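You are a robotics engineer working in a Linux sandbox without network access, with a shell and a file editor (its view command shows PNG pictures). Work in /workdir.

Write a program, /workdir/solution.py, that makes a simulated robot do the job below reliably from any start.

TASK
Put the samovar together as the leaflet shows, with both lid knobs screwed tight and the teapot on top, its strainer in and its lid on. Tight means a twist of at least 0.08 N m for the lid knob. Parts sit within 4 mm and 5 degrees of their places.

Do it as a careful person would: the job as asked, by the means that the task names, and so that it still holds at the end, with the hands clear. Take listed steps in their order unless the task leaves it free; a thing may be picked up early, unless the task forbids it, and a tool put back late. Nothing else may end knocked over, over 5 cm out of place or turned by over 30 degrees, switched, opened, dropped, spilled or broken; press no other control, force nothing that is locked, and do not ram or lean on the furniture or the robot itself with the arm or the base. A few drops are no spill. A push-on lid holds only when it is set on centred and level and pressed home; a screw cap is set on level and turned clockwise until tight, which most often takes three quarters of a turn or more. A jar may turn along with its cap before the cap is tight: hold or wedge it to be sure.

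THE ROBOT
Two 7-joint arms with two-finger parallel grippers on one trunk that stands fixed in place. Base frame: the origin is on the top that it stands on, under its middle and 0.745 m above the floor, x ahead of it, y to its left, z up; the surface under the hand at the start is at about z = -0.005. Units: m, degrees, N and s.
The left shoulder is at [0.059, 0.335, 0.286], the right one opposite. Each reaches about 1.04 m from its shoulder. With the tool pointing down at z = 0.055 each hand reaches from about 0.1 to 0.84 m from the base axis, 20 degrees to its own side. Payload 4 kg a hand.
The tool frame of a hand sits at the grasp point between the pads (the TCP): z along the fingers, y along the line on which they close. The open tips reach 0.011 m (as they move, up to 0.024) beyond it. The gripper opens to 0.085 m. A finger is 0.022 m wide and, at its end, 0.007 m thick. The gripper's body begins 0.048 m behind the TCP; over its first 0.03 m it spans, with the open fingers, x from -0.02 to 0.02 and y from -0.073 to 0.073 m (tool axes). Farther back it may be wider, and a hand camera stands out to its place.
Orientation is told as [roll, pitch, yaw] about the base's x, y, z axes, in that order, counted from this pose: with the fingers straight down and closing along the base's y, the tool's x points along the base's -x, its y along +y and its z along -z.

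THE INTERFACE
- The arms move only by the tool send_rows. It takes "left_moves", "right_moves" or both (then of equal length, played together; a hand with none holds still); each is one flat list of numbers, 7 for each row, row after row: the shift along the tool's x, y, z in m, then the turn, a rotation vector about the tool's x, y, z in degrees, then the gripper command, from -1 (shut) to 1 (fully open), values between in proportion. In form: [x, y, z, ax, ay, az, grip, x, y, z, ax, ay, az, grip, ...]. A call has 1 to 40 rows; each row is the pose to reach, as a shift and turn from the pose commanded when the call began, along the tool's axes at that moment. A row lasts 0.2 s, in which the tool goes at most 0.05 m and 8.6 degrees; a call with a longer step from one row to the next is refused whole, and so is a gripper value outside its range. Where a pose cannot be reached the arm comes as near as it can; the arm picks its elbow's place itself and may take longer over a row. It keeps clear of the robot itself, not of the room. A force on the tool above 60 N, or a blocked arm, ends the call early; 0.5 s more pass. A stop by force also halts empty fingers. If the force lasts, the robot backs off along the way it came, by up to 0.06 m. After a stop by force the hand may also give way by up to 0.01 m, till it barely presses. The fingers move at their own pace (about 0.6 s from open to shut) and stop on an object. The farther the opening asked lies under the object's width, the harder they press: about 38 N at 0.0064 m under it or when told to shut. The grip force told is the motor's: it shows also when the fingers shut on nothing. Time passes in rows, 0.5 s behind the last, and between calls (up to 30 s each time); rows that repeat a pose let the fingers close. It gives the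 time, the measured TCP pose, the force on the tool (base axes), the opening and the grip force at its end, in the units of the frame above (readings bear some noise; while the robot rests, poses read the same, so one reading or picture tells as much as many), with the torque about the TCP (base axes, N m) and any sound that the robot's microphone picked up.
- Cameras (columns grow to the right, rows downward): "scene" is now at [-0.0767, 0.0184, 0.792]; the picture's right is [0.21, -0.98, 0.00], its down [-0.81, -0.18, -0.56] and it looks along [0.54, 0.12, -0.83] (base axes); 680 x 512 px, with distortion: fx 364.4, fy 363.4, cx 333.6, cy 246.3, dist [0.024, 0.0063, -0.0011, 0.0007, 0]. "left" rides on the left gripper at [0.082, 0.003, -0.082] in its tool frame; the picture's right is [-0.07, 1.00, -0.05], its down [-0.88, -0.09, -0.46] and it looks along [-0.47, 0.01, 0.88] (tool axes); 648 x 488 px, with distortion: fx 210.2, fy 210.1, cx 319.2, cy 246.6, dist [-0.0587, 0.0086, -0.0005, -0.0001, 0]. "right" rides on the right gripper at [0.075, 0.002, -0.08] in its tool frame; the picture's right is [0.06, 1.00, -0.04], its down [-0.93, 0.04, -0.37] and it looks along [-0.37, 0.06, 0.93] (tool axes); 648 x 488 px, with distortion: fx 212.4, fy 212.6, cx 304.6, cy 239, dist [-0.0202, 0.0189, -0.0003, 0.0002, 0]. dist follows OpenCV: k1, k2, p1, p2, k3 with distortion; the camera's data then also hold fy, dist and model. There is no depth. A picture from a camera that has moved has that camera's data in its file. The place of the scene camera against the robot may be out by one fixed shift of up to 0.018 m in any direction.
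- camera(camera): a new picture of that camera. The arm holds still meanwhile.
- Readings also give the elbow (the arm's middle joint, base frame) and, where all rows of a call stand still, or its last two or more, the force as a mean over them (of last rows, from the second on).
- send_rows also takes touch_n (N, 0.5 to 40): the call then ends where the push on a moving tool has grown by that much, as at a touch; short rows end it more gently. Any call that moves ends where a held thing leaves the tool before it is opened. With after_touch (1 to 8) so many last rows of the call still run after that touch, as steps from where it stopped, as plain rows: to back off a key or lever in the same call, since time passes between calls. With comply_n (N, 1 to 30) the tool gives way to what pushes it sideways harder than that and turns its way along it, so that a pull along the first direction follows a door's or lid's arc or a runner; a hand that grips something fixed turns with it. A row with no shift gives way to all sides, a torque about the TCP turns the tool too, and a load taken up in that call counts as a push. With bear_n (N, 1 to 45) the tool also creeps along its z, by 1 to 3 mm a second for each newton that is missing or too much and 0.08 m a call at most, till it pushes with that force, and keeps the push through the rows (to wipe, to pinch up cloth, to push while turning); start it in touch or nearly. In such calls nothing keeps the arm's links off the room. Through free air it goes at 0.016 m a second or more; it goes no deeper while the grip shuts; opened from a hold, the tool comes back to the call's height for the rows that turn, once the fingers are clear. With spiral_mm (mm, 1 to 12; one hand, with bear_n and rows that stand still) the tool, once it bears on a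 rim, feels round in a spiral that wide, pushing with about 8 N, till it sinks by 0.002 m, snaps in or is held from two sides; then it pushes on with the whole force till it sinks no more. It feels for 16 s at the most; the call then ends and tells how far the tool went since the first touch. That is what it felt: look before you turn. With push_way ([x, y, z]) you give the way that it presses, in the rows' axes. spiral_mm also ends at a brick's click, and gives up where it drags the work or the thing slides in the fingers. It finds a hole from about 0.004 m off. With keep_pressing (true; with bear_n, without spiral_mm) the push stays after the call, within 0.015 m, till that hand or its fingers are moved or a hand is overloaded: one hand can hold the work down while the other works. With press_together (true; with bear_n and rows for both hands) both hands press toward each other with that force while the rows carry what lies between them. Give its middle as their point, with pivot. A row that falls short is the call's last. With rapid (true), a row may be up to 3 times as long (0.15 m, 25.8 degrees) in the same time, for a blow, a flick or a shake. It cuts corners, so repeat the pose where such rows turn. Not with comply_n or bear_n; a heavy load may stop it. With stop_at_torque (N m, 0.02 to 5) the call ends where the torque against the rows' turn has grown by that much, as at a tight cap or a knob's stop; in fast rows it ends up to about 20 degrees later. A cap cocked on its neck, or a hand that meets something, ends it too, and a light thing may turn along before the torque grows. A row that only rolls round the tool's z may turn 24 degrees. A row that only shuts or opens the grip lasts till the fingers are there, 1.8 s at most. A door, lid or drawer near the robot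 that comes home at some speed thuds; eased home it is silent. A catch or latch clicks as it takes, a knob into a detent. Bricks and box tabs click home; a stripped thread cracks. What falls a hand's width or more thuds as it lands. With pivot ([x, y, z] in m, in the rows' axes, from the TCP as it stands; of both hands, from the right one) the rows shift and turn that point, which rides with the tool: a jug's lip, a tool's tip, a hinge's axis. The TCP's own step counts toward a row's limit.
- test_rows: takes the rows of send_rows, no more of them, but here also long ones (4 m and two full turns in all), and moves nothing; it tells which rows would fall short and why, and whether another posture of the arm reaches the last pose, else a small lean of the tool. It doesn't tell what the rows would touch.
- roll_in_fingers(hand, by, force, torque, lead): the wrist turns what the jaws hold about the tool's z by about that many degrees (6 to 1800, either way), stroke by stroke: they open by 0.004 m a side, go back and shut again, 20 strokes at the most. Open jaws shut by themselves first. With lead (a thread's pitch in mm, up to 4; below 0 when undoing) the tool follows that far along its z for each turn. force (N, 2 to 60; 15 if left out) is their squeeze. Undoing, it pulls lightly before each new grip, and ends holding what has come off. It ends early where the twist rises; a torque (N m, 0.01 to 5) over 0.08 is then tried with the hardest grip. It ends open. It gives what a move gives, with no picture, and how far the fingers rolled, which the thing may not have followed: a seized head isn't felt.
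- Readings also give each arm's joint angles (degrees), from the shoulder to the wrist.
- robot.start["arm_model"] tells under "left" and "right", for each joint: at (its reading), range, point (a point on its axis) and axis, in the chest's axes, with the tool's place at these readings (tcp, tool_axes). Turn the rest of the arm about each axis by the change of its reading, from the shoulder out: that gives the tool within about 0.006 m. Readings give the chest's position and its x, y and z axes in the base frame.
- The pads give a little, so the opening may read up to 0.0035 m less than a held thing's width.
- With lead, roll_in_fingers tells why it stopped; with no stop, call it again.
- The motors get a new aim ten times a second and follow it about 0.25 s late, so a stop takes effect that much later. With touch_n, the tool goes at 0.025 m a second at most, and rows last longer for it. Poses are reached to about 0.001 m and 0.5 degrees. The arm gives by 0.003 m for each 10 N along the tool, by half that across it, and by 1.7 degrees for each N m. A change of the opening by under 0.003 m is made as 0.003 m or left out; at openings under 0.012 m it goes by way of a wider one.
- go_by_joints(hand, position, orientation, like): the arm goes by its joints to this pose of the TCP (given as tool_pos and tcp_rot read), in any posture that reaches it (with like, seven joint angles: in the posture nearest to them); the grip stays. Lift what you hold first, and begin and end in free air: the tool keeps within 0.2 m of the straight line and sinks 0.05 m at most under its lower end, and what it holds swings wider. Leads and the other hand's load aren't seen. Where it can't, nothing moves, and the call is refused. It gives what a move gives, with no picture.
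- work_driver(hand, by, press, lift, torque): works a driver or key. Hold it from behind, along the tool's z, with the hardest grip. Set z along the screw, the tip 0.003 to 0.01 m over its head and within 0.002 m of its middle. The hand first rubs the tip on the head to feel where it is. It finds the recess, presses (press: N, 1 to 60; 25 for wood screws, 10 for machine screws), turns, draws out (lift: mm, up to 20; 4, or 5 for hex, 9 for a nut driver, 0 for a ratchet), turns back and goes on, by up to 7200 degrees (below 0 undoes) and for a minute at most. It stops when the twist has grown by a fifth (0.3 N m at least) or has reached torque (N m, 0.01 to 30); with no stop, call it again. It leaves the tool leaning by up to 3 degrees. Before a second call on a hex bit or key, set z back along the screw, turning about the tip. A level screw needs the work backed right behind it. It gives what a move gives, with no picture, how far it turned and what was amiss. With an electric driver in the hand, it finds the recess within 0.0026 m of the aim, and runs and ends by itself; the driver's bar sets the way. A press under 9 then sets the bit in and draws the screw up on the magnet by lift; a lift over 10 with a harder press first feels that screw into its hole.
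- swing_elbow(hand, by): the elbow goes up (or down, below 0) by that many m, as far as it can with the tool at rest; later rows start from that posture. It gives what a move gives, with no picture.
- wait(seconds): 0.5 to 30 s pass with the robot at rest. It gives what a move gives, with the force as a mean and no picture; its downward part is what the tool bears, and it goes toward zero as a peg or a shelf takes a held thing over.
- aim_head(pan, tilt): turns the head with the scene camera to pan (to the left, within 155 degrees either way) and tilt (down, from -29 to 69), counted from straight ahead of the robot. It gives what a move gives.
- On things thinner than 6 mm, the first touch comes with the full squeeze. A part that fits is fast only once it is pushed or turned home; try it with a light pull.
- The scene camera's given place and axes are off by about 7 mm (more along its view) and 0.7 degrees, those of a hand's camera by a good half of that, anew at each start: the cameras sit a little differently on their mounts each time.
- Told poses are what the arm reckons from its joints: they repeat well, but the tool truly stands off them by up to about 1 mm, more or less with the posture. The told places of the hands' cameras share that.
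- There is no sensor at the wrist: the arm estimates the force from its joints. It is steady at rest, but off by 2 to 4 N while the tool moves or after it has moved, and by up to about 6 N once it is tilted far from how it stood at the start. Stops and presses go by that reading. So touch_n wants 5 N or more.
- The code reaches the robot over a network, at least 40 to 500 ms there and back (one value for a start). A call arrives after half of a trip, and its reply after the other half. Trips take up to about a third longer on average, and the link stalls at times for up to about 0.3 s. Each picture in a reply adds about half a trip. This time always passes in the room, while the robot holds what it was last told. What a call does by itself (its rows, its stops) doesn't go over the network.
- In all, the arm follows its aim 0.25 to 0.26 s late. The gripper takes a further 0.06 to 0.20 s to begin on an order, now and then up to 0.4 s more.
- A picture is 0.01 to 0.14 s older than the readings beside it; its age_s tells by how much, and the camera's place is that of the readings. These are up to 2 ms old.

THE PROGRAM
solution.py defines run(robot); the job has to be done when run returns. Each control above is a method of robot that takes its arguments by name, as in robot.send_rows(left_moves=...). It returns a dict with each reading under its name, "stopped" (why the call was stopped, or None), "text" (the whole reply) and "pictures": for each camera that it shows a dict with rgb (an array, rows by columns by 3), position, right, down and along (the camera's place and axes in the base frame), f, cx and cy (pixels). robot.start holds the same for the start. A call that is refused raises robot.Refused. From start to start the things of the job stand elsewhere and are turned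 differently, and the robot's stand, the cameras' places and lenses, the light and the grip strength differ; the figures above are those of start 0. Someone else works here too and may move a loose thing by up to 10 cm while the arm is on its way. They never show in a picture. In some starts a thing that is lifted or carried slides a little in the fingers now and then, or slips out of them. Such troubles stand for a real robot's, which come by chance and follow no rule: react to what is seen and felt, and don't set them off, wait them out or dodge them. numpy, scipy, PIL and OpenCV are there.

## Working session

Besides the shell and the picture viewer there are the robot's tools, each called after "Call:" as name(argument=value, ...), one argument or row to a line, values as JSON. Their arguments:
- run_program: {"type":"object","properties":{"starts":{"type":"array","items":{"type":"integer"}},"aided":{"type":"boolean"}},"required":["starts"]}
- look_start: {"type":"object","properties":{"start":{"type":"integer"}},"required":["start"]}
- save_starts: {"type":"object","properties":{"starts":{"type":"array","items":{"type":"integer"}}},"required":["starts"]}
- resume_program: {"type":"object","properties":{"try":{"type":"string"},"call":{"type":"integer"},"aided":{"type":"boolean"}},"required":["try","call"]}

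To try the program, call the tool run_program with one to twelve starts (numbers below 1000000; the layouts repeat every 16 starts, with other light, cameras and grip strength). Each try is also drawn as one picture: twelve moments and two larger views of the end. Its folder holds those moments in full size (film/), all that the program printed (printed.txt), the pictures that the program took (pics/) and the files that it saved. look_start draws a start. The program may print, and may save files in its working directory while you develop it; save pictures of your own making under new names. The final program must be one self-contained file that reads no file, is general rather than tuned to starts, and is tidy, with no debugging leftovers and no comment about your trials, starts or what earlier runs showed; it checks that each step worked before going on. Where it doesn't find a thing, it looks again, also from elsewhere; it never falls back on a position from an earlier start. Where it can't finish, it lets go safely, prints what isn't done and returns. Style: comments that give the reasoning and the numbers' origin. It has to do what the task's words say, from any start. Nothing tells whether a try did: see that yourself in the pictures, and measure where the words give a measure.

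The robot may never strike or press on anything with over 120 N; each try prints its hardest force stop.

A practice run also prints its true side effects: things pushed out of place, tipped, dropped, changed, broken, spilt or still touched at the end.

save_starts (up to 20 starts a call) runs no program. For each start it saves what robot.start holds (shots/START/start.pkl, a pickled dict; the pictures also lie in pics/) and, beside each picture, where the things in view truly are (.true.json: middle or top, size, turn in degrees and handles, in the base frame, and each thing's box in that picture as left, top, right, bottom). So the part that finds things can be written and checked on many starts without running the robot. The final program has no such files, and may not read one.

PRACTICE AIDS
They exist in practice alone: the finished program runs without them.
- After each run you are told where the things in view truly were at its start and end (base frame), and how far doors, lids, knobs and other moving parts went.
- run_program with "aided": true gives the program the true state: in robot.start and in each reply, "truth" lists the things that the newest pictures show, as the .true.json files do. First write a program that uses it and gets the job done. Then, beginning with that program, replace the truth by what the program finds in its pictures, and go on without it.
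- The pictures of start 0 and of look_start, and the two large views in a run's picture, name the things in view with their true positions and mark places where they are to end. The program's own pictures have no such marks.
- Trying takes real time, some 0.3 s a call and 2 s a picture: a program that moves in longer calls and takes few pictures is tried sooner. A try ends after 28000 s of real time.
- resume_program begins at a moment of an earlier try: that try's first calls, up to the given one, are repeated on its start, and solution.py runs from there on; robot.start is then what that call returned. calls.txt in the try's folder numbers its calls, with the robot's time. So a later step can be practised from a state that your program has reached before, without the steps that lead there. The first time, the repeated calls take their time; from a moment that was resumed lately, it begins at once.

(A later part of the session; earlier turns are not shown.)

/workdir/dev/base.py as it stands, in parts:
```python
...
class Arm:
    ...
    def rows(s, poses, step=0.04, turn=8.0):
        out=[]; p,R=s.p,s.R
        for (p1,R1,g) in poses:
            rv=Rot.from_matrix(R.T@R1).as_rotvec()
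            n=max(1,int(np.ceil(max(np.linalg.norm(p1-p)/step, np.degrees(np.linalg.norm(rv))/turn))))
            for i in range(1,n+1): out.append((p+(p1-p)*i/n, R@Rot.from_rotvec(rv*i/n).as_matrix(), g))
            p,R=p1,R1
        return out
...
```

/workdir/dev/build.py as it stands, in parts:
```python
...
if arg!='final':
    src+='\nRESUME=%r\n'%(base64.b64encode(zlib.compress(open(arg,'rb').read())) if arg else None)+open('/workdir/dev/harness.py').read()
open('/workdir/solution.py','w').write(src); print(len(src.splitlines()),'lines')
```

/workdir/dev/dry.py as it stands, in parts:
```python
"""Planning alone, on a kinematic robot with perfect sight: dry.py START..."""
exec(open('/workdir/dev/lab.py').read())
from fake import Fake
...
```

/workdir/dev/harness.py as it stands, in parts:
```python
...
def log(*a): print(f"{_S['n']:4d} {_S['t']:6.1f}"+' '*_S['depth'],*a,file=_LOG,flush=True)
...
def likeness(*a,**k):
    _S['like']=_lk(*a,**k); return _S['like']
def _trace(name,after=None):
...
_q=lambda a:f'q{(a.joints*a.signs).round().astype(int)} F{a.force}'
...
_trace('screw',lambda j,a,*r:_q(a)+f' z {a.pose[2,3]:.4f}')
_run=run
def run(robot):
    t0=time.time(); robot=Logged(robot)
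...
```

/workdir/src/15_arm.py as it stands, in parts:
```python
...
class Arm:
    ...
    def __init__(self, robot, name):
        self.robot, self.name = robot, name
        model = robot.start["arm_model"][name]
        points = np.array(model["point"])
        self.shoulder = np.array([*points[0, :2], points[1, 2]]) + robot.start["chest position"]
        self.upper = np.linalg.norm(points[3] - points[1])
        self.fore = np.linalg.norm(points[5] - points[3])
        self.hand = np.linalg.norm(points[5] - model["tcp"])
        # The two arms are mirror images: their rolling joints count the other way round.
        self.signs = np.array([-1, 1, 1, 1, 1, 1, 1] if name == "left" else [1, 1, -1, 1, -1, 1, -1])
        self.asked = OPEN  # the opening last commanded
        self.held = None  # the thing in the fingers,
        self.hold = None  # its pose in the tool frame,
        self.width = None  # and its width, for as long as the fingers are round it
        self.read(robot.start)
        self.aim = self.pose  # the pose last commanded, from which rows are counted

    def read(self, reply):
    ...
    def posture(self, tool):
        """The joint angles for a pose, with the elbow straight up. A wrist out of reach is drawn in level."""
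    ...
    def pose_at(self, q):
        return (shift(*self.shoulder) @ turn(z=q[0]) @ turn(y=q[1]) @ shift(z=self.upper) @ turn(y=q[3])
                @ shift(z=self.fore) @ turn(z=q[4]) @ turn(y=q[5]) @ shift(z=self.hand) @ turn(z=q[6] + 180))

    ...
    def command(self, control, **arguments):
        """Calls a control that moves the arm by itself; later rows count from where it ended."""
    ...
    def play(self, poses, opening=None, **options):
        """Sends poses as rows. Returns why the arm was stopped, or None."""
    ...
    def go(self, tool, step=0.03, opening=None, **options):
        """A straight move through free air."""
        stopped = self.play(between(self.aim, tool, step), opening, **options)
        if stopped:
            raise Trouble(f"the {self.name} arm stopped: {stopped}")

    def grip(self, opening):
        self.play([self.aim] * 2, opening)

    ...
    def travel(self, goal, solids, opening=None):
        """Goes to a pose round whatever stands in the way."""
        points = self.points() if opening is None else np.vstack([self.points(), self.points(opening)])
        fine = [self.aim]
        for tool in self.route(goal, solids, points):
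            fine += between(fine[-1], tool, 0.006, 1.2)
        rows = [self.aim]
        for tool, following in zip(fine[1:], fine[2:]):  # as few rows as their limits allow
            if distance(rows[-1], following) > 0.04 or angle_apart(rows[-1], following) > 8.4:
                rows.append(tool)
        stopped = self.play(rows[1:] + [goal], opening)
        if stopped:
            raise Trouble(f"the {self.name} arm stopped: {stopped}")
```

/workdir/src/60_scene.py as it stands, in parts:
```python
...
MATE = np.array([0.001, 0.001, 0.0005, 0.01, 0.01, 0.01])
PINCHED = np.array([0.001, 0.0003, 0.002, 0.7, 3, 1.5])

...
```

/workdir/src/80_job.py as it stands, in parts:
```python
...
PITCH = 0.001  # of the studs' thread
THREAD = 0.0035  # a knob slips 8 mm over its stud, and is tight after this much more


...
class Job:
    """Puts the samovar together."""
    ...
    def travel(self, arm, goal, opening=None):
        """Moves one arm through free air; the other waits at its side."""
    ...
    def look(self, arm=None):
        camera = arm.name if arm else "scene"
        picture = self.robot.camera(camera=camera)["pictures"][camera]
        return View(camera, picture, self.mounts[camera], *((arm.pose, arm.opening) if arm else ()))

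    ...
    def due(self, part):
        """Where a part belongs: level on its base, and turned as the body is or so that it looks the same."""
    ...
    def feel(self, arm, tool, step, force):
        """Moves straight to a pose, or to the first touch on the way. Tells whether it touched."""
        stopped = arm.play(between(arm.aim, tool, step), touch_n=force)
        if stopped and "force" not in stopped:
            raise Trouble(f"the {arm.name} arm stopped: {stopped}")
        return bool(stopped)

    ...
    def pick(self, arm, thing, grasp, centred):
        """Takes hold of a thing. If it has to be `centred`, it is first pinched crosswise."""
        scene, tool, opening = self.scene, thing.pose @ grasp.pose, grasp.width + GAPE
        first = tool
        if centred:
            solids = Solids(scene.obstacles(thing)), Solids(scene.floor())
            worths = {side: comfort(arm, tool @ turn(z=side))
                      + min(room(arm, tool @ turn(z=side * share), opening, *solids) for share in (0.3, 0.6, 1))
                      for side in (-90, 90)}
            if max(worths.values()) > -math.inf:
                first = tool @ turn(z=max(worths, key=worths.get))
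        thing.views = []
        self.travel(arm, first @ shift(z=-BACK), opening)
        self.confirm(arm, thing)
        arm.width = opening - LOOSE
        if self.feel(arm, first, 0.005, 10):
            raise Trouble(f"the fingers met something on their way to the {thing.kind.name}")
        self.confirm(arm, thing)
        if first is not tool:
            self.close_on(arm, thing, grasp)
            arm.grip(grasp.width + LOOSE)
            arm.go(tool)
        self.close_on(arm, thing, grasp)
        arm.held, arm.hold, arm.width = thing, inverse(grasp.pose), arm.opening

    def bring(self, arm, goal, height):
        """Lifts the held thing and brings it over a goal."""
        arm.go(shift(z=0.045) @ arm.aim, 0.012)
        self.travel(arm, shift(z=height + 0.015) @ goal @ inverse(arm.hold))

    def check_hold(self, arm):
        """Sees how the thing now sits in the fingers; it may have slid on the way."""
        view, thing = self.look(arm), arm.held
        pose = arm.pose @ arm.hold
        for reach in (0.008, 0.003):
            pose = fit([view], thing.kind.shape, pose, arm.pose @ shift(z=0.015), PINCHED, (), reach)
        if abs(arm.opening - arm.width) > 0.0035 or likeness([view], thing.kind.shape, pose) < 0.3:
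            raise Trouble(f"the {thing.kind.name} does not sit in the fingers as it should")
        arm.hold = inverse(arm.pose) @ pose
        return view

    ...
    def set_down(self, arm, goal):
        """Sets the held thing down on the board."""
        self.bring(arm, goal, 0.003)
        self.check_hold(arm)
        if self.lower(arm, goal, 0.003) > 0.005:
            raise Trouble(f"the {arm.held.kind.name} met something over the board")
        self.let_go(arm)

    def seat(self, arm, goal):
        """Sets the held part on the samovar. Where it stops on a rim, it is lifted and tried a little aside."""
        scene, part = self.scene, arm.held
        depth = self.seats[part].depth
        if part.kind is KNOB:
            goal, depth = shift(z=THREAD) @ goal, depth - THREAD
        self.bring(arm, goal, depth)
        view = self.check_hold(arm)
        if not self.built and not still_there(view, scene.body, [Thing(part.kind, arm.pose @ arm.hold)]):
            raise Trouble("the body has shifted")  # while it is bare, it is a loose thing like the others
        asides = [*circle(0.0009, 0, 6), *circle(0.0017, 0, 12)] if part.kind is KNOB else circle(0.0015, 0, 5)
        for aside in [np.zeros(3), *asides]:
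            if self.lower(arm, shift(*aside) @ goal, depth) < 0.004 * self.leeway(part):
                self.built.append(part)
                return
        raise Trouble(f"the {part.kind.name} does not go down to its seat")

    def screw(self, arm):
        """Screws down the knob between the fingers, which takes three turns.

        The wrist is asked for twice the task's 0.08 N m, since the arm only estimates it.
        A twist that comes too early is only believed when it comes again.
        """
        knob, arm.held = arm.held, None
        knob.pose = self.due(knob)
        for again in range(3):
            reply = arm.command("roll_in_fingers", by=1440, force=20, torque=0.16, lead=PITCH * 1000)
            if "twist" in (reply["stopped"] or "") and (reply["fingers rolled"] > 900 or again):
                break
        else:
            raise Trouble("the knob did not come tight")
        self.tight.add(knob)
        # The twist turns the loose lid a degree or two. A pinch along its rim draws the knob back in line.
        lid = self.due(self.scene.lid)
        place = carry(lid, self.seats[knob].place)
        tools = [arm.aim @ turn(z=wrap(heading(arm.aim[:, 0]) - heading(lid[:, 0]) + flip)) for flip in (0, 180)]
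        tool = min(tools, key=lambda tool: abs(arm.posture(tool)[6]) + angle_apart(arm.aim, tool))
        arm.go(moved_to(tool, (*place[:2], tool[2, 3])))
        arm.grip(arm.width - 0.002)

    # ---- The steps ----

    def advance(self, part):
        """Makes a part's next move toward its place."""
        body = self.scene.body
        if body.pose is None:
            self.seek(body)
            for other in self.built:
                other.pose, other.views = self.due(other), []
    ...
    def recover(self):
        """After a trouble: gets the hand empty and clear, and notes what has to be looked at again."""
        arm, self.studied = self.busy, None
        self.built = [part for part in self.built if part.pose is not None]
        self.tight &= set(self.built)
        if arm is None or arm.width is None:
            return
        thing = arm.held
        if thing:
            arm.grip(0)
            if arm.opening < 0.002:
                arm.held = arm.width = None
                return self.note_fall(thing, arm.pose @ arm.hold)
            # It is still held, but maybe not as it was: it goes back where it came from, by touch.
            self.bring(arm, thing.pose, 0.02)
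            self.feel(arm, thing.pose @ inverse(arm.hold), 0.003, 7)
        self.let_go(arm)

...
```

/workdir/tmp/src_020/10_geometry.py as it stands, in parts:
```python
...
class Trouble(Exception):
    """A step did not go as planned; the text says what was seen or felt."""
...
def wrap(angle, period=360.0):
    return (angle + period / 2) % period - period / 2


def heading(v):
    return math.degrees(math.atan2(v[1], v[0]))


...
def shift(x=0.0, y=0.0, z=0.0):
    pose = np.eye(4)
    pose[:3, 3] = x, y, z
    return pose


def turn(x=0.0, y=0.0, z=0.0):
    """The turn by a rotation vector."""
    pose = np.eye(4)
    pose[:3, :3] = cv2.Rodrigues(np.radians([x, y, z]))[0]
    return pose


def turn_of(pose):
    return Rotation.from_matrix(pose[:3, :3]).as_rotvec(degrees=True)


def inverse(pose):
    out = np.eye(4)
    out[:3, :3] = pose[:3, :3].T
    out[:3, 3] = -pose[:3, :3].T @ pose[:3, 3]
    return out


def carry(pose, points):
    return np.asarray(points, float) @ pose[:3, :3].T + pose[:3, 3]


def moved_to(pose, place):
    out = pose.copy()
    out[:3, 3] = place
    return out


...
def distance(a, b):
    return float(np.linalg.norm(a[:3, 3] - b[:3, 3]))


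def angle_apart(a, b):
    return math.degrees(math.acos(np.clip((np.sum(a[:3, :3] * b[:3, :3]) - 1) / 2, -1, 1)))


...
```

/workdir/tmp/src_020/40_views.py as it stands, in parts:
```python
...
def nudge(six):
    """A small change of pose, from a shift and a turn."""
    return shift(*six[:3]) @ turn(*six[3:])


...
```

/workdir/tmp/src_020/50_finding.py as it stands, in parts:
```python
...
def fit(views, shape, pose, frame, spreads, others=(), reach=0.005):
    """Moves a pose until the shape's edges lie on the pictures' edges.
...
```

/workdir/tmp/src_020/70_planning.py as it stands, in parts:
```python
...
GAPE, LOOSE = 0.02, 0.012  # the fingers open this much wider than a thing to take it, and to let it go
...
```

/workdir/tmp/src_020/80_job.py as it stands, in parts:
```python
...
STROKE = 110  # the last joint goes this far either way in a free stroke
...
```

```bash
cd /workdir; cat > dev/ed.py <<'EOF'
class Ed:
    def __init__(s,p): s.p='/workdir/'+p; s.s=open(s.p).read()
    def rep(s,a,b):
        assert s.s.count(a)==1,(s.s.count(a),a); s.s=s.s.replace(a,b); open(s.p,'w').write(s.s)
    def span(s,a,b,new):
        i=s.s.index(a); j=s.s.index(b,i) if b else len(s.s); s.s=s.s[:i]+new+s.s[j:]; open(s.p,'w').write(s.s)
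EOF
python3 - <<'EOF'
import sys; sys.path.insert(0,'/workdir/dev')
from ed import Ed
e=Ed('src/80_job.py')
e.rep("THREAD = 0.0035  # a knob slips 8 mm over its stud, and is tight after this much more\n","THREAD = 0.003  # a knob slips 8 mm over its stud, and is tight after this much more\nSTROKE = 110  # the last joint goes this far either way in a free stroke\n")
e.span("    def screw(self, arm):","    # ---- The steps ----",'''    def run_down(self, arm):
        """Runs the knob between the fingers down to half a turn short of tight, and ends open.

        These strokes keep to one axis. The wrist's own wander by a few mm, and would drag the loose lid along.
        """
        angle, left = arm.posture(arm.aim)[6], 360 * THREAD / PITCH - 180
        middle = arm.aim @ turn(z=-angle)  # with the last joint at 0

        def stroke(begin, end, lead):
            angles = np.linspace(begin, end, math.ceil(abs(end - begin) / 8.4) + 1)
            return [middle @ shift(z=lead * (a - begin) / 360) @ turn(z=a) for a in angles]

        while left > 30:
            by = np.clip(STROKE - angle, 0, left)
            # Turning back, the joint's own friction shows as up to 0.3 N m.
            left = 0 if arm.play(stroke(angle, angle + by, PITCH), stop_at_torque=0.42) else left - by
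            middle = middle @ shift(z=PITCH * by / 360)
            arm.grip(arm.width + LOOSE)
            angle = -STROKE if left > 30 else -80
            arm.play(stroke(heading((inverse(middle) @ arm.aim)[:, 0]), angle, 0))
            if left > 30:
                arm.grip(arm.width - 0.003)

    def screw(self, arm):
        """Screws the knob between the fingers tight.

        The wrist is asked for twice the task's 0.08 N m, since the arm only estimates it.
        """
        knob, arm.held = arm.held, None
        knob.pose = self.due(knob)
        self.run_down(arm)
        if not any("twist" in (arm.command("roll_in_fingers", by=720, force=20, torque=0.16, lead=PITCH * 1000)["stopped"] or "")
                   for _ in range(2)):
            raise Trouble("the knob did not come tight")
        self.tight.add(knob)
        # The twist turns the loose lid a degree or two. A pinch along its rim draws the knob back in line.
        arm.grip(arm.width + LOOSE)
        lid = self.due(self.scene.lid)
        place = carry(lid, self.seats[knob].place)
        tools = [arm.aim @ turn(z=wrap(heading(arm.aim[:, 0]) - heading(lid[:, 0]) + flip)) for flip in (0, 180)]
        tool = min(tools, key=lambda tool: abs(arm.posture(tool)[6]) + angle_apart(arm.aim, tool))
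        arm.go(moved_to(tool, (*place[:2], tool[2, 3])))
        arm.grip(arm.width - 0.002)

''')
e.rep('''        arm.held, arm.hold, arm.width = thing, inverse(grasp.pose), arm.opening
''','''        # The pads centre and align the thing; in their own plane it stays where it was.
        x, _, z = carry(inverse(arm.pose), tool[:3, 3]) * [first is tool, 0, 1]
        arm.held, arm.hold, arm.width, arm.source = thing, shift(x, 0, z) @ inverse(grasp.pose), arm.opening, tool
''')
e.span("        pose = arm.pose @ arm.hold\n        for reach in (0.008","        arm.hold = inverse(arm.pose) @ pose",'''        shape, pads = thing.kind.shape, arm.pose @ shift(z=0.015)
        kept = fit([view], shape, arm.pose @ arm.hold, pads, PINCHED, (), 0.002)
        slid = fit([view], shape, fit([view], shape, kept, pads, SLID, (), 0.008), pads, SLID, (), 0.003)
        pose = max(kept, slid, key=lambda pose: likeness([view], shape, pose) + 0.12 * (pose is kept))
        if abs(arm.opening - arm.width) > 0.0035 or likeness([view], shape, pose) < 0.3:
            raise Trouble(f"the {thing.kind.name} does not sit in the fingers as it should")
''')
e.rep('''    def bring(self, arm, goal, height):
        """Lifts the held thing and brings it over a goal."""
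        arm.go(shift(z=0.045) @ arm.aim, 0.012)
        self.travel(arm, shift(z=height + 0.015) @ goal @ inverse(arm.hold))
''','''    def bring(self, arm, tool, height):
        """Lifts the held thing and brings the tool somewhat more than a height over a pose."""
        arm.go(shift(z=0.045) @ arm.aim, 0.012)
        self.travel(arm, shift(z=height + 0.015) @ tool)
''')
e.rep("self.bring(arm, goal, 0.003)","self.bring(arm, goal @ inverse(arm.hold), 0.003)")
e.rep("self.bring(arm, goal, depth)","self.bring(arm, goal @ inverse(arm.hold), depth)")
e.rep('''            self.bring(arm, thing.pose, 0.02)
            self.feel(arm, thing.pose @ inverse(arm.hold), 0.003, 7)''','''            self.bring(arm, arm.source, 0.02)
            self.feel(arm, arm.source, 0.003, 7)''')
e=Ed('src/60_scene.py')
e.rep("PINCHED = np.array([0.001, 0.0003, 0.002, 0.7, 3, 1.5])","PINCHED = np.array([0.00025, 0.0002, 0.00025, 0.15, 0.25, 0.4])\nSLID = np.array([0.001, 0.0003, 0.001, 0.5, 2, 1])")
e=Ed('src/15_arm.py')
e.rep('''        self.width = None  # and its''','''        self.source = None  # the tool's pose when they took it,
        self.width = None  # and its''')
e.rep('''        """Goes to a pose round whatever stands in the way."""
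''','''        """Goes to a pose round whatever stands in the way."""
        if distance(self.pose_at(self.posture(goal)), goal) > 0.005:
            raise Trouble(f"the {self.name} arm does not reach {np.round(goal[:3, 3], 2)}")
''')
e.rep('''        stopped = self.play(rows[1:] + [goal], opening)
        if stopped:
            raise Trouble(f"the {self.name} arm stopped: {stopped}")
''','''        stopped = self.play(rows[1:] + [goal], opening)
        if stopped:
            raise Trouble(f"the {self.name} arm stopped: {stopped}")
        # On long ways the robot's own aim strays by a few mm; its reading is off by up to 1 mm for friction.
        gap = inverse(self.aim) @ self.pose
        self.aim = self.aim @ nudge(0.6 * np.array([*gap[:3, 3], *turn_of(gap)]))
''')
e=Ed('dev/harness.py')
e.rep("_run=run\n","""_pick=Job.pick
def _p(j,a,*r): _pick(j,a,*r); j.look(a); log('REF',a.name,a.held.kind.name,a.hold.round(5).tolist().__repr__().replace(' ',''))
Job.pick=_p
_trace('run_down',lambda j,a:_q(a))
_run=run
""")
EOF
export OMP_NUM_THREADS=1 OPENBLAS_NUM_THREADS=1; python3 dev/dry.py 9; python3 dev/build.py
```

```text
9 592s cpu22 11v tape:r1/0w lidd:r0/0 lidb:r45/45 lidb:r0/0 lidb:r45/45 lidb:r0/0 cron:r0/0 teat:r0/0 strr:r15/15 tead:r0/0
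1880 lines
```

Call:
run_program(
  starts=[208,210,211,212,213,214,215,217,218,221,222,223],
  aided=true,
)

```text
start 208: the program ran to its end; ended at 953 s after 407 calls; force stops 0; side effects: none; picture: runs/022_start208/film.png
truly, at the start (base frame, m): tap handle middle [0.54, 0.147, 0.036], turned -46.0 degrees; samovar lid middle [0.594, -0.205, 0.022], turned -84.0 degrees; samovar crown middle [0.356, 0.2, 0.029], turned 123.0 degrees; dotted teapot middle [0.191, 0.15, 0.04], turned -58.0 degrees; tea strainer middle [0.752, -0.142, 0.023], turned -84.0 degrees; teapot lid middle [0.172, 0.331, 0.009], turned 66.0 degrees; lid knob middle [0.678, -0.006, 0.016], turned 121.0 degrees; lid knob middle [0.722, -0.064, 0.016], turned -151.0 degrees; samovar body middle [0.432, -0.006, 0.084], turned 138.0 degrees; wooden block middle [0.44, 0.16, 0.014], turned -132.0 degrees; blue board middle [0.448, 0.012, -0.001], turned 138.0 degrees; samovar leaflet middle [0.47, -0.428, 0.128], turned 136.0 degrees
truly, at the end (base frame, m): tap handle middle [0.489, 0.057, 0.108], turned -42.0 degrees; samovar lid middle [0.407, -0.032, 0.175], turned -42.0 degrees; samovar crown middle [0.408, -0.032, 0.192], turned 91.0 degrees; dotted teapot middle [0.408, -0.031, 0.237], turned 138.0 degrees; tea strainer middle [0.409, -0.032, 0.262], turned -56.0 degrees; teapot lid middle [0.409, -0.031, 0.289], turned -157.0 degrees; lid knob middle [0.361, 0.01, 0.182], turned 10.0 degrees; lid knob middle [0.453, -0.074, 0.182], turned -115.0 degrees; gherkin middle [0.111, -0.59, 0.162], turned -77.0 degrees; open gherkin jar middle [0.09, -0.591, 0.174], turned -117.0 degrees; gherkin middle [0.09, -0.57, 0.164], turned -37.0 degrees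; samovar leaflet middle [0.468, -0.451, 0.128], turned 131.0 degrees; gherkin middle [0.033, -0.588, 0.156], turned -132.0 degrees; gherkin middle [0.018, -0.563, 0.16], turned -12.0 degrees
Trouble: the lid knob is not where it was.
The samovar is put together.

start 210: the program ran to its end; ended at 1110 s after 444 calls; force stops 0; side effects: none; picture: runs/022_start210/film.png
truly, at the start (base frame, m): tap handle middle [0.516, 0.159, 0.032], turned -39.0 degrees; samovar lid middle [0.53, -0.218, 0.018], turned -35.0 degrees; samovar crown middle [0.34, 0.215, 0.025], turned 107.0 degrees; dotted teapot middle [0.175, 0.123, 0.036], turned -60.0 degrees; tea strainer middle [0.719, -0.163, 0.019], turned 169.0 degrees; teapot lid middle [0.299, 0.402, 0.011], turned 174.0 degrees; lid knob middle [0.604, 0.087, 0.006], turned 74.0 degrees; lid knob middle [0.633, 0.027, 0.012], turned 8.0 degrees; samovar body middle [0.407, 0.017, 0.08], turned 129.0 degrees; samovar leaflet middle [0.377, -0.399, 0.123], turned 127.0 degrees; wooden block middle [0.442, 0.18, 0.01], turned -141.0 degrees; blue board middle [0.426, 0.032, -0.005], turned 129.0 degrees
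truly, at the end (base frame, m): tap handle middle [0.474, 0.07, 0.104], turned -51.0 degrees; samovar lid middle [0.38, -0.005, 0.171], turned -53.0 degrees; samovar crown middle [0.38, -0.006, 0.188], turned 29.0 degrees; dotted teapot middle [0.379, -0.005, 0.233], turned 128.0 degrees; tea strainer middle [0.379, -0.005, 0.258], turned -160.0 degrees; teapot lid middle [0.291, 0.485, 0.005], turned -171.0 degrees; lid knob middle [0.342, 0.044, 0.178], turned 48.0 degrees; lid knob middle [0.417, -0.054, 0.178], turned 83.0 degrees; samovar leaflet middle [0.377, -0.399, 0.123], turned 127.0 degrees
Trouble: the right arm stopped: stopped in row 4 (right hand): the held thing left the tool; the commanded pose is now the measured one.
Trouble: the right arm stopped: the arm fell short.
Trouble: no hand can take the teapot lid where it lies.
Trouble: no hand can take the teapot lid where it lies.
Trouble: no hand can take the teapot lid where it lies.
Trouble: no hand can take the teapot lid where it lies.
Trouble: no hand can take the teapot lid where it lies.
Trouble: no hand can take the teapot lid where it lies.
Trouble: no hand can take the teapot lid where it lies.
Trouble: no hand can take the teapot lid where it lies.
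Trouble: no hand can take the teapot lid where it lies.
Trouble: no hand can take the teapot lid where it lies.
Trouble: no hand can take the teapot lid where it lies.
Trouble: no hand can take the teapot lid where it lies.
Trouble: no hand can take the teapot lid where it lies.
Trouble: no hand can take the teapot lid where it lies.
Trouble: the teapot lid could not be put in its place.
Not done: teapot lid.

start 211: the program ran to its end; ended at 863 s after 400 calls; force stops 0; side effects: none; picture: runs/022_start211/film.png
truly, at the start (base frame, m): tap handle middle [0.553, 0.068, 0.032], turned 119.0 degrees; samovar lid middle [0.657, -0.214, 0.018], turned -42.0 degrees; samovar crown middle [0.324, 0.173, 0.025], turned 128.0 degrees; dotted teapot middle [0.235, 0.049, 0.036], turned 121.0 degrees; tea strainer middle [0.573, -0.126, 0.02], turned -147.0 degrees; teapot lid middle [0.141, 0.271, 0.006], turned -133.0 degrees; lid knob middle [0.692, 0.001, 0.013], turned -144.0 degrees; lid knob middle [0.791, -0.116, 0.013], turned 132.0 degrees; samovar body middle [0.437, -0.033, 0.08], turned 141.0 degrees; wooden block middle [0.436, 0.133, 0.01], turned -129.0 degrees; blue board middle [0.452, -0.014, -0.004], turned 141.0 degrees; samovar leaflet middle [0.446, -0.411, 0.124], turned 134.0 degrees
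truly, at the end (base frame, m): tap handle middle [0.491, 0.034, 0.104], turned 140.0 degrees; samovar lid middle [0.415, -0.06, 0.171], turned -40.0 degrees; samovar crown middle [0.415, -0.061, 0.188], turned 66.0 degrees; dotted teapot middle [0.416, -0.06, 0.233], turned 141.0 degrees; tea strainer middle [0.416, -0.06, 0.259], turned -179.0 degrees; teapot lid middle [0.417, -0.06, 0.286], turned 23.0 degrees; lid knob middle [0.463, -0.1, 0.179], turned 51.0 degrees; lid knob middle [0.368, -0.02, 0.179], turned 180.0 degrees; gherkin middle [0.114, -0.587, 0.16], turned -109.0 degrees; open gherkin jar middle [0.094, -0.594, 0.171], turned 171.0 degrees; gherkin middle [0.087, -0.575, 0.162], turned -69.0 degrees; gherkin middle [0.075, -0.601, 0.157], turned 171.0 degrees; samovar leaflet middle [0.446, -0.411, 0.124], turned 134.0 degrees
Trouble: the strainer hangs askew.
The samovar is put together.

start 212: the program ran to its end; ended at 767 s after 269 calls; force stops 0; side effects: none; picture: runs/022_start212/film.png
truly, at the start (base frame, m): tap handle middle [0.575, 0.045, 0.032], turned -48.0 degrees; samovar lid middle [0.567, -0.243, 0.018], turned -20.0 degrees; samovar crown middle [0.388, 0.23, 0.025], turned -110.0 degrees; dotted teapot middle [0.19, 0.118, 0.036], turned -40.0 degrees; tea strainer middle [0.299, 0.311, 0.02], turned -148.0 degrees; teapot lid middle [0.646, -0.064, 0.015], turned 11.0 degrees; lid knob middle [0.55, 0.073, 0.013], turned -120.0 degrees; lid knob middle [0.736, -0.207, 0.013], turned 127.0 degrees; samovar body middle [0.428, -0.025, 0.08], turned 132.0 degrees; blue board middle [0.446, -0.009, -0.004], turned 132.0 degrees; wooden block middle [0.455, 0.14, 0.01], turned -138.0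 degrees
truly, at the end (base frame, m): tap handle middle [0.493, 0.032, 0.104], turned -48.0 degrees; samovar lid middle [0.401, -0.049, 0.171], turned -49.0 degrees; samovar crown middle [0.388, 0.23, 0.025], turned -110.0 degrees; dotted teapot middle [0.19, 0.118, 0.036], turned -40.0 degrees; tea strainer middle [0.299, 0.311, 0.02], turned -148.0 degrees; teapot lid middle [0.646, -0.064, 0.015], turned 11.0 degrees; lid knob middle [0.492, 0.089, 0.013], turned -46.0 degrees; lid knob middle [0.361, -0.002, 0.179], turned -168.0 degrees; samovar leaflet middle [0.391, -0.419, 0.124], turned 127.0 degrees; gherkin middle [-0.004, -0.548, 0.159], turned -98.0 degrees
Trouble: the lid knob is not where it was.
Trouble: no hand can take the lid knob where it lies.
Trouble: no hand can take the lid knob where it lies.
Trouble: no hand can take the lid knob where it lies.
Trouble: no hand can take the lid knob where it lies.
Trouble: no hand can take the lid knob where it lies.
Trouble: no hand can take the lid knob where it lies.
Trouble: no hand can take the lid knob where it lies.
Trouble: no hand can take the lid knob where it lies.
Trouble: no hand can take the lid knob where it lies.
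Trouble: no hand can take the lid knob where it lies.
Trouble: no hand can take the lid knob where it lies.
Trouble: no hand can take the lid knob where it lies.
Trouble: no hand can take the lid knob where it lies.
Trouble: no hand can take the lid knob where it lies.
Trouble: no hand can take the lid knob where it lies.
Trouble: the lid knob could not be put in its place.
Not done: lid knob, crown, teapot, strainer, teapot lid.

start 213: the program ran to its end; ended at 629 s after 247 calls; force stops 0; side effects: none; picture: runs/022_start213/film.png
truly, at the start (base frame, m): tap handle middle [0.462, 0.138, 0.036], turned -128.0 degrees; samovar lid middle [0.585, -0.199, 0.022], turned -98.0 degrees; samovar crown middle [0.335, 0.208, 0.029], turned -56.0 degrees; dotted teapot middle [0.197, 0.084, 0.04], turned -172.0 degrees; tea strainer middle [0.141, 0.149, 0.023], turned -112.0 degrees; teapot lid middle [0.757, -0.122, 0.018], turned -110.0 degrees; lid knob middle [0.56, 0.055, 0.016], turned 35.0 degrees; lid knob middle [0.544, 0.152, 0.007], turned 68.0 degrees; samovar body middle [0.415, -0.034, 0.084], turned 137.0 degrees; blue board middle [0.432, -0.017, -0.001], turned 137.0 degrees; wooden block middle [0.426, 0.132, 0.014], turned -133.0 degrees
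truly, at the end (base frame, m): tap handle middle [0.474, 0.029, 0.108], turned -43.0 degrees; samovar lid middle [0.39, -0.061, 0.175], turned -42.0 degrees; samovar crown middle [0.335, 0.208, 0.029], turned -56.0 degrees; dotted teapot middle [0.197, 0.084, 0.04], turned -172.0 degrees; tea strainer middle [0.141, 0.149, 0.023], turned -112.0 degrees; teapot lid middle [0.757, -0.122, 0.018], turned -110.0 degrees; lid knob middle [0.503, -0.139, 0.016], turned -37.0 degrees; lid knob middle [0.544, 0.152, 0.007], turned 68.0 degrees; samovar leaflet middle [0.396, -0.471, 0.127], turned 120.0 degrees; gherkin middle [0.036, -0.597, 0.162], turned -93.0 degrees; gherkin middle [0.021, -0.572, 0.164], turned -53.0 degrees; open gherkin jar middle [0.016, -0.592, 0.174], turned -133.0 degrees; gherkin middle [0.011, -0.612, 0.161], turned -133.0 degrees; gherkin middle [-0.004, -0.587, 0.165], turned -13.0 degrees
Trouble: the tap handle hangs askew.
Trouble: the right arm stopped: stopped in row 8 (right hand): the held thing left the tool; the commanded pose is now the measured one.
Trouble: no hand can take the lid knob where it lies.
Trouble: no hand can take the lid knob where it lies.
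Trouble: no hand can take the lid knob where it lies.
Trouble: no hand can take the lid knob where it lies.
Trouble: no hand can take the lid knob where it lies.
Trouble: no hand can take the lid knob where it lies.
Trouble: no hand can take the lid knob where it lies.
Trouble: no hand can take the lid knob where it lies.
Trouble: no hand can take the lid knob where it lies.
Trouble: no hand can take the lid knob where it lies.
Trouble: no hand can take the lid knob where it lies.
Trouble: no hand can take the lid knob where it lies.
Trouble: no hand can take the lid knob where it lies.
Trouble: the lid knob could not be put in its place.
Not done: lid knob, lid knob, crown, teapot, strainer, teapot lid.

start 214: the program ran to its end; ended at 994 s after 410 calls; force stops 0; side effects: none; picture: runs/022_start214/film.png
truly, at the start (base frame, m): tap handle middle [0.61, 0.012, 0.033], turned 154.0 degrees; samovar lid middle [0.654, -0.284, 0.019], turned 50.0 degrees; samovar crown middle [0.342, 0.234, 0.026], turned -176.0 degrees; dotted teapot middle [0.228, 0.092, 0.037], turned -34.0 degrees; tea strainer middle [0.77, -0.106, 0.02], turned 22.0 degrees; teapot lid middle [0.152, 0.208, 0.015], turned 9.0 degrees; lid knob middle [0.605, -0.063, 0.013], turned -127.0 degrees; lid knob middle [0.559, -0.156, 0.013], turned -122.0 degrees; samovar body middle [0.424, -0.026, 0.081], turned 137.0 degrees; wooden block middle [0.434, 0.14, 0.011], turned -133.0 degrees; blue board middle [0.44, -0.008, -0.004], turned 137.0 degrees
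truly, at the end (base frame, m): tap handle middle [0.482, 0.037, 0.105], turned 137.0 degrees; samovar lid middle [0.543, -0.122, 0.085], turned 1.0 degrees; samovar crown middle [0.342, 0.234, 0.026], turned -176.0 degrees; dotted teapot middle [0.228, 0.092, 0.037], turned -34.0 degrees; tea strainer middle [0.77, -0.106, 0.02], turned 22.0 degrees; teapot lid middle [0.152, 0.208, 0.015], turned 9.0 degrees; lid knob middle [0.576, -0.122, 0.032], turned -91.0 degrees; lid knob middle [0.523, -0.123, 0.144], turned -59.0 degrees; samovar leaflet middle [0.428, -0.45, 0.124], turned 148.0 degrees; gherkin middle [0.026, -0.587, 0.161], turned -101.0 degrees; open gherkin jar middle [0.007, -0.597, 0.171], turned 179.0 degrees; gherkin middle [-0.002, -0.578, 0.162], turned -61.0 degrees
Trouble: the lid knob is not where it was.
Trouble: the lid knob hangs askew.
Trouble: the knob did not come tight.
Trouble: the lid knob is not where it was.
Trouble: the lid knob is not where it was.
Trouble: the lid knob is not where it was.
Trouble: no hand can take the lid knob where it lies.
Trouble: the lid knob is not where it was.
Trouble: the left hand can get no view of [-0.23 -0.01  0.01].
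Trouble: the left hand can get no view of [-0.23 -0.01  0.01].
Trouble: the left hand can get no view of [-0.23 -0.01  0.01].
Trouble: the left hand can get no view of [-0.23 -0.01  0.01].
Trouble: the left hand can get no view of [-0.23 -0.01  0.01].
Trouble: the left hand can get no view of [-0.23 -0.01  0.01].
Trouble: the lid knob could not be put in its place.
Not done: lid knob, crown, teapot, strainer, teapot lid.

start 215: the program ran to its end; ended at 53 s after 20 calls; force stops 0; side effects: none; picture: runs/022_start215/film.png
truly, at the start (base frame, m): tap handle middle [0.45, 0.318, 0.038], turned -154.0 degrees; samovar lid middle [0.764, 0.062, 0.024], turned 70.0 degrees; samovar crown middle [0.325, 0.238, 0.031], turned -115.0 degrees; dotted teapot middle [0.247, 0.113, 0.042], turned -178.0 degrees; tea strainer middle [0.196, 0.308, 0.025], turned 76.0 degrees; teapot lid middle [0.856, 0.256, 0.02], turned 41.0 degrees; lid knob middle [0.643, 0.259, 0.018], turned -152.0 degrees; lid knob middle [0.787, 0.28, 0.018], turned -129.0 degrees; samovar body middle [0.51, 0.133, 0.086], turned 175.0 degrees; blue board middle [0.512, 0.157, 0.001], turned 175.0 degrees; wooden block middle [0.417, 0.271, 0.016], turned -95.0 degrees
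truly, at the end (base frame, m): tap handle middle [0.45, 0.318, 0.038], turned -154.0 degrees; samovar lid middle [0.764, 0.062, 0.024], turned 70.0 degrees; samovar crown middle [0.325, 0.238, 0.031], turned -115.0 degrees; dotted teapot middle [0.247, 0.113, 0.042], turned -178.0 degrees; tea strainer middle [0.196, 0.308, 0.025], turned 76.0 degrees; teapot lid middle [0.856, 0.256, 0.02], turned 41.0 degrees; lid knob middle [0.643, 0.259, 0.018], turned -152.0 degrees; lid knob middle [0.787, 0.28, 0.018], turned -129.0 degrees; gherkin middle [0.518, -0.561, 0.167], turned 25.0 degrees; tin lid middle [0.467, -0.667, 0.121], turned -95.0 degrees; gherkin middle [0.529, -0.533, 0.166], turned -15.0 degrees; open gherkin jar middle [0.537, -0.552, 0.176], turned -95.0 degrees; gherkin middle [0.545, -0.571, 0.163], turned -95.0 degrees; gherkin middle [0.556, -0.544, 0.164], turned -55.0 degrees
Trouble: the right arm stopped: the arm fell short.
Not done: all steps.

start 217: the program ran to its end; ended at 791 s after 397 calls; force stops 0; side effects: none; picture: runs/022_start217/film.png
truly, at the start (base frame, m): tap handle middle [0.576, -0.058, 0.035], turned -137.0 degrees; samovar lid middle [0.541, -0.33, 0.021], turned -46.0 degrees; samovar crown middle [0.307, 0.187, 0.028], turned -4.0 degrees; dotted teapot middle [0.157, 0.092, 0.039], turned -50.0 degrees; tea strainer middle [0.176, 0.258, 0.022], turned -39.0 degrees; teapot lid middle [0.657, -0.153, 0.017], turned -63.0 degrees; lid knob middle [0.505, 0.04, 0.015], turned 135.0 degrees; lid knob middle [0.703, -0.212, 0.015], turned 91.0 degrees; samovar body middle [0.353, -0.06, 0.083], turned 130.0 degrees; wooden block middle [0.383, 0.104, 0.013], turned -140.0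 degrees; blue board middle [0.371, -0.044, -0.002], turned 130.0 degrees
truly, at the end (base frame, m): tap handle middle [0.419, -0.004, 0.107], turned -50.0 degrees; samovar lid middle [0.325, -0.082, 0.174], turned -51.0 degrees; samovar crown middle [0.325, -0.081, 0.191], turned -77.0 degrees; dotted teapot middle [0.324, -0.08, 0.236], turned 130.0 degrees; tea strainer middle [0.325, -0.081, 0.261], turned 41.0 degrees; teapot lid middle [0.325, -0.08, 0.288], turned -46.0 degrees; lid knob middle [0.286, -0.034, 0.181], turned -35.0 degrees; samovar leaflet middle [0.371, -0.497, 0.126], turned 128.0 degrees
Trouble: the body has shifted.
Trouble: the teapot is not where it was.
The samovar is put together.

start 218: the program ran to its end; ended at 869 s after 437 calls; force stops 0; side effects: none; picture: runs/022_start218/film.png
truly, at the start (base frame, m): tap handle middle [0.511, 0.085, 0.031], turned 52.0 degrees; samovar lid middle [0.597, -0.215, 0.017], turned 60.0 degrees; samovar crown middle [0.373, 0.2, 0.024], turned 174.0 degrees; dotted teapot middle [0.167, 0.072, 0.035], turned 134.0 degrees; tea strainer middle [0.718, -0.174, 0.019], turned 101.0 degrees; teapot lid middle [0.186, 0.201, 0.014], turned 78.0 degrees; lid knob middle [0.591, 0.013, 0.011], turned 145.0 degrees; lid knob middle [0.718, -0.126, 0.011], turned -122.0 degrees; samovar body middle [0.409, -0.064, 0.079], turned 140.0 degrees; wooden block middle [0.413, 0.102, 0.009], turned -130.0 degrees; blue board middle [0.425, -0.046, -0.005], turned 140.0 degrees; samovar leaflet middle [0.436, -0.464, 0.123], turned 142.0 degrees
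truly, at the end (base frame, m): tap handle middle [0.465, 0.001, 0.103], turned -41.0 degrees; samovar lid middle [0.386, -0.092, 0.17], turned 139.0 degrees; samovar crown middle [0.387, -0.092, 0.187], turned 121.0 degrees; dotted teapot middle [0.386, -0.092, 0.232], turned 140.0 degrees; tea strainer middle [0.388, -0.093, 0.258], turned 130.0 degrees; teapot lid middle [0.387, -0.093, 0.285], turned 38.0 degrees; lid knob middle [0.339, -0.051, 0.177], turned -116.0 degrees; lid knob middle [0.433, -0.133, 0.177], turned -116.0 degrees; samovar leaflet middle [0.435, -0.47, 0.123], turned 142.0 degrees; gherkin middle [0.054, -0.643, 0.158], turned -90.0 degrees; gherkin middle [0.037, -0.618, 0.159], turned -50.0 degrees; open gherkin jar middle [0.033, -0.638, 0.169], turned -130.0 degrees; gherkin middle [0.029, -0.659, 0.156], turned -130.0 degrees; gherkin middle [0.013, -0.634, 0.161], turned -10.0 degrees
Trouble: the tap handle does not go down to its seat.
Trouble: the lid knob met something over the board.
The samovar is put together.

start 221: the program ran to its end; ended at 807 s after 379 calls; force stops 0; side effects: none; picture: runs/022_start221/film.png
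truly, at the start (base frame, m): tap handle middle [0.647, 0.037, 0.038], turned 71.0 degrees; samovar lid middle [0.588, -0.155, 0.024], turned 146.0 degrees; samovar crown middle [0.338, 0.276, 0.031], turned 81.0 degrees; dotted teapot middle [0.171, 0.115, 0.042], turned 126.0 degrees; tea strainer middle [0.497, 0.146, 0.026], turned -88.0 degrees; teapot lid middle [0.252, 0.344, 0.021], turned -141.0 degrees; lid knob middle [0.683, -0.012, 0.018], turned -118.0 degrees; lid knob middle [0.756, -0.123, 0.018], turned -166.0 degrees; samovar body middle [0.423, 0.003, 0.086], turned 139.0 degrees; wooden block middle [0.429, 0.17, 0.016], turned -131.0 degrees; blue board middle [0.439, 0.021, 0.002], turned 139.0 degrees
truly, at the end (base frame, m): tap handle middle [0.479, 0.068, 0.11], turned 139.0 degrees; samovar lid middle [0.4, -0.023, 0.177], turned 138.0 degrees; samovar crown middle [0.4, -0.022, 0.194], turned 22.0 degrees; dotted teapot middle [0.401, -0.022, 0.239], turned 139.0 degrees; tea strainer middle [0.401, -0.022, 0.265], turned -151.0 degrees; teapot lid middle [0.401, -0.022, 0.292], turned -161.0 degrees; lid knob middle [0.446, -0.065, 0.184], turned -116.0 degrees; lid knob middle [0.354, 0.019, 0.184], turned -148.0 degrees; gherkin middle [0.058, -0.569, 0.165], turned -91.0 degrees; gherkin middle [0.042, -0.544, 0.166], turned -51.0 degrees; open gherkin jar middle [0.038, -0.565, 0.176], turned -131.0 degrees; gherkin middle [0.033, -0.585, 0.163], turned -131.0 degrees; samovar leaflet middle [0.492, -0.416, 0.13], turned 140.0 degrees; gherkin middle [0.017, -0.56, 0.168], turned -11.0 degrees
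The samovar is put together.

start 222: the program ran to its end; ended at 840 s after 382 calls; force stops 1, the hardest at 60 N; side effects: samovar knob1 is still touched; picture: runs/022_start222/film.png
truly, at the start (base frame, m): tap handle middle [0.588, 0.079, 0.035], turned -134.0 degrees; samovar lid middle [0.547, -0.178, 0.021], turned 95.0 degrees; samovar crown middle [0.252, 0.196, 0.028], turned 56.0 degrees; dotted teapot middle [0.161, 0.109, 0.039], turned -47.0 degrees; tea strainer middle [0.738, -0.11, 0.022], turned -179.0 degrees; teapot lid middle [0.19, 0.314, 0.017], turned -145.0 degrees; lid knob middle [0.472, 0.167, 0.015], turned 4.0 degrees; lid knob middle [0.555, 0.103, 0.015], turned -164.0 degrees; samovar body middle [0.399, 0.019, 0.083], turned 139.0 degrees; wooden block middle [0.405, 0.185, 0.013], turned -131.0 degrees; blue board middle [0.415, 0.037, -0.002], turned 139.0 degrees; samovar leaflet middle [0.461, -0.414, 0.127], turned 147.0 degrees
truly, at the end (base frame, m): tap handle middle [0.484, 0.008, 0.107], turned -69.0 degrees; samovar lid middle [0.65, 0.049, 0.071], turned 169.0 degrees; samovar crown middle [0.252, 0.196, 0.028], turned 56.0 degrees; dotted teapot middle [0.161, 0.109, 0.039], turned -47.0 degrees; tea strainer middle [0.738, -0.111, 0.022], turned -179.0 degrees; teapot lid middle [0.19, 0.314, 0.017], turned -145.0 degrees; lid knob middle [0.611, 0.057, 0.119], turned -120.0 degrees; lid knob middle [0.678, 0.044, 0.015], turned -115.0 degrees; blue board middle [0.415, 0.037, -0.002], turned 139.0 degrees; samovar body middle [0.404, -0.022, 0.083], turned 110.0 degrees; wooden block middle [0.405, 0.185, 0.013], turned -131.0 degrees; gherkin middle [0.037, -0.556,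 0.161], turned -91.0 degrees; samovar leaflet middle [0.461, -0.414, 0.127], turned 147.0 degrees; open gherkin jar middle [0.017, -0.551, 0.173], turned -131.0 degrees; gherkin middle [0.021, -0.531, 0.163], turned -51.0 degrees; gherkin middle [0.013, -0.572, 0.16], turned -131.0 degrees
Trouble: the lid knob hangs askew.
Trouble: the knob did not come tight.
Trouble: the lid knob is not where it was.
Trouble: the left arm stopped: the arm fell short.
Trouble: the left arm stopped: the arm fell short.
Trouble: the left arm stopped: stopped in row 9 (left hand): the force on the tool passed its limit at 60 N (the readings are from after the stop); the commanded pose is now the measured one.
Trouble: the left arm stopped: the arm fell short.
Trouble: the hand could not be got free.
Trouble: the left arm stopped: the arm fell short.
Not done: lid knob, crown, teapot, strainer, teapot lid.

start 223: the program ran to its end; ended at 860 s after 407 calls; force stops 0; side effects: none; picture: runs/022_start223/film.png
truly, at the start (base frame, m): tap handle middle [0.528, 0.117, 0.03], turned -104.0 degrees; samovar lid middle [0.56, -0.231, 0.025], turned 162.0 degrees; samovar crown middle [0.357, 0.192, 0.032], turned -108.0 degrees; dotted teapot middle [0.147, 0.063, 0.043], turned 113.0 degrees; tea strainer middle [0.722, -0.101, 0.026], turned -73.0 degrees; teapot lid middle [0.242, 0.277, 0.021], turned -30.0 degrees; lid knob middle [0.63, -0.069, 0.019], turned -136.0 degrees; lid knob middle [0.575, 0.049, 0.019], turned -127.0 degrees; samovar body middle [0.414, -0.052, 0.087], turned 140.0 degrees; blue board middle [0.429, -0.033, 0.002], turned 140.0 degrees; wooden block middle [0.417, 0.115, 0.017], turned -130.0 degrees; samovar leaflet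 middle [0.455, -0.44, 0.13], turned 137.0 degrees
truly, at the end (base frame, m): tap handle middle [0.47, 0.014, 0.111], turned 140.0 degrees; samovar lid middle [0.391, -0.078, 0.178], turned 139.0 degrees; samovar crown middle [0.391, -0.078, 0.195], turned -162.0 degrees; dotted teapot middle [0.391, -0.078, 0.24], turned 140.0 degrees; tea strainer middle [0.391, -0.079, 0.265], turned -63.0 degrees; teapot lid middle [0.392, -0.08, 0.292], turned -65.0 degrees; lid knob middle [0.437, -0.119, 0.185], turned -102.0 degrees; lid knob middle [0.345, -0.037, 0.185], turned 31.0 degrees; gherkin middle [0.057, -0.629, 0.165], turned -90.0 degrees; samovar leaflet middle [0.455, -0.44, 0.13], turned 137.0 degrees; gherkin middle [0.041, -0.604, 0.167], turned -50.0 degrees; open gherkin jar middle [0.036, -0.625, 0.177], turned -130.0 degrees; gherkin middle [0.032, -0.645, 0.164], turned -130.0 degrees; gherkin middle [0.016, -0.621, 0.168], turned -10.0 degrees
Trouble: the tap handle is not where it was.
Trouble: the right arm stopped: the arm fell short.
The samovar is put together.
```

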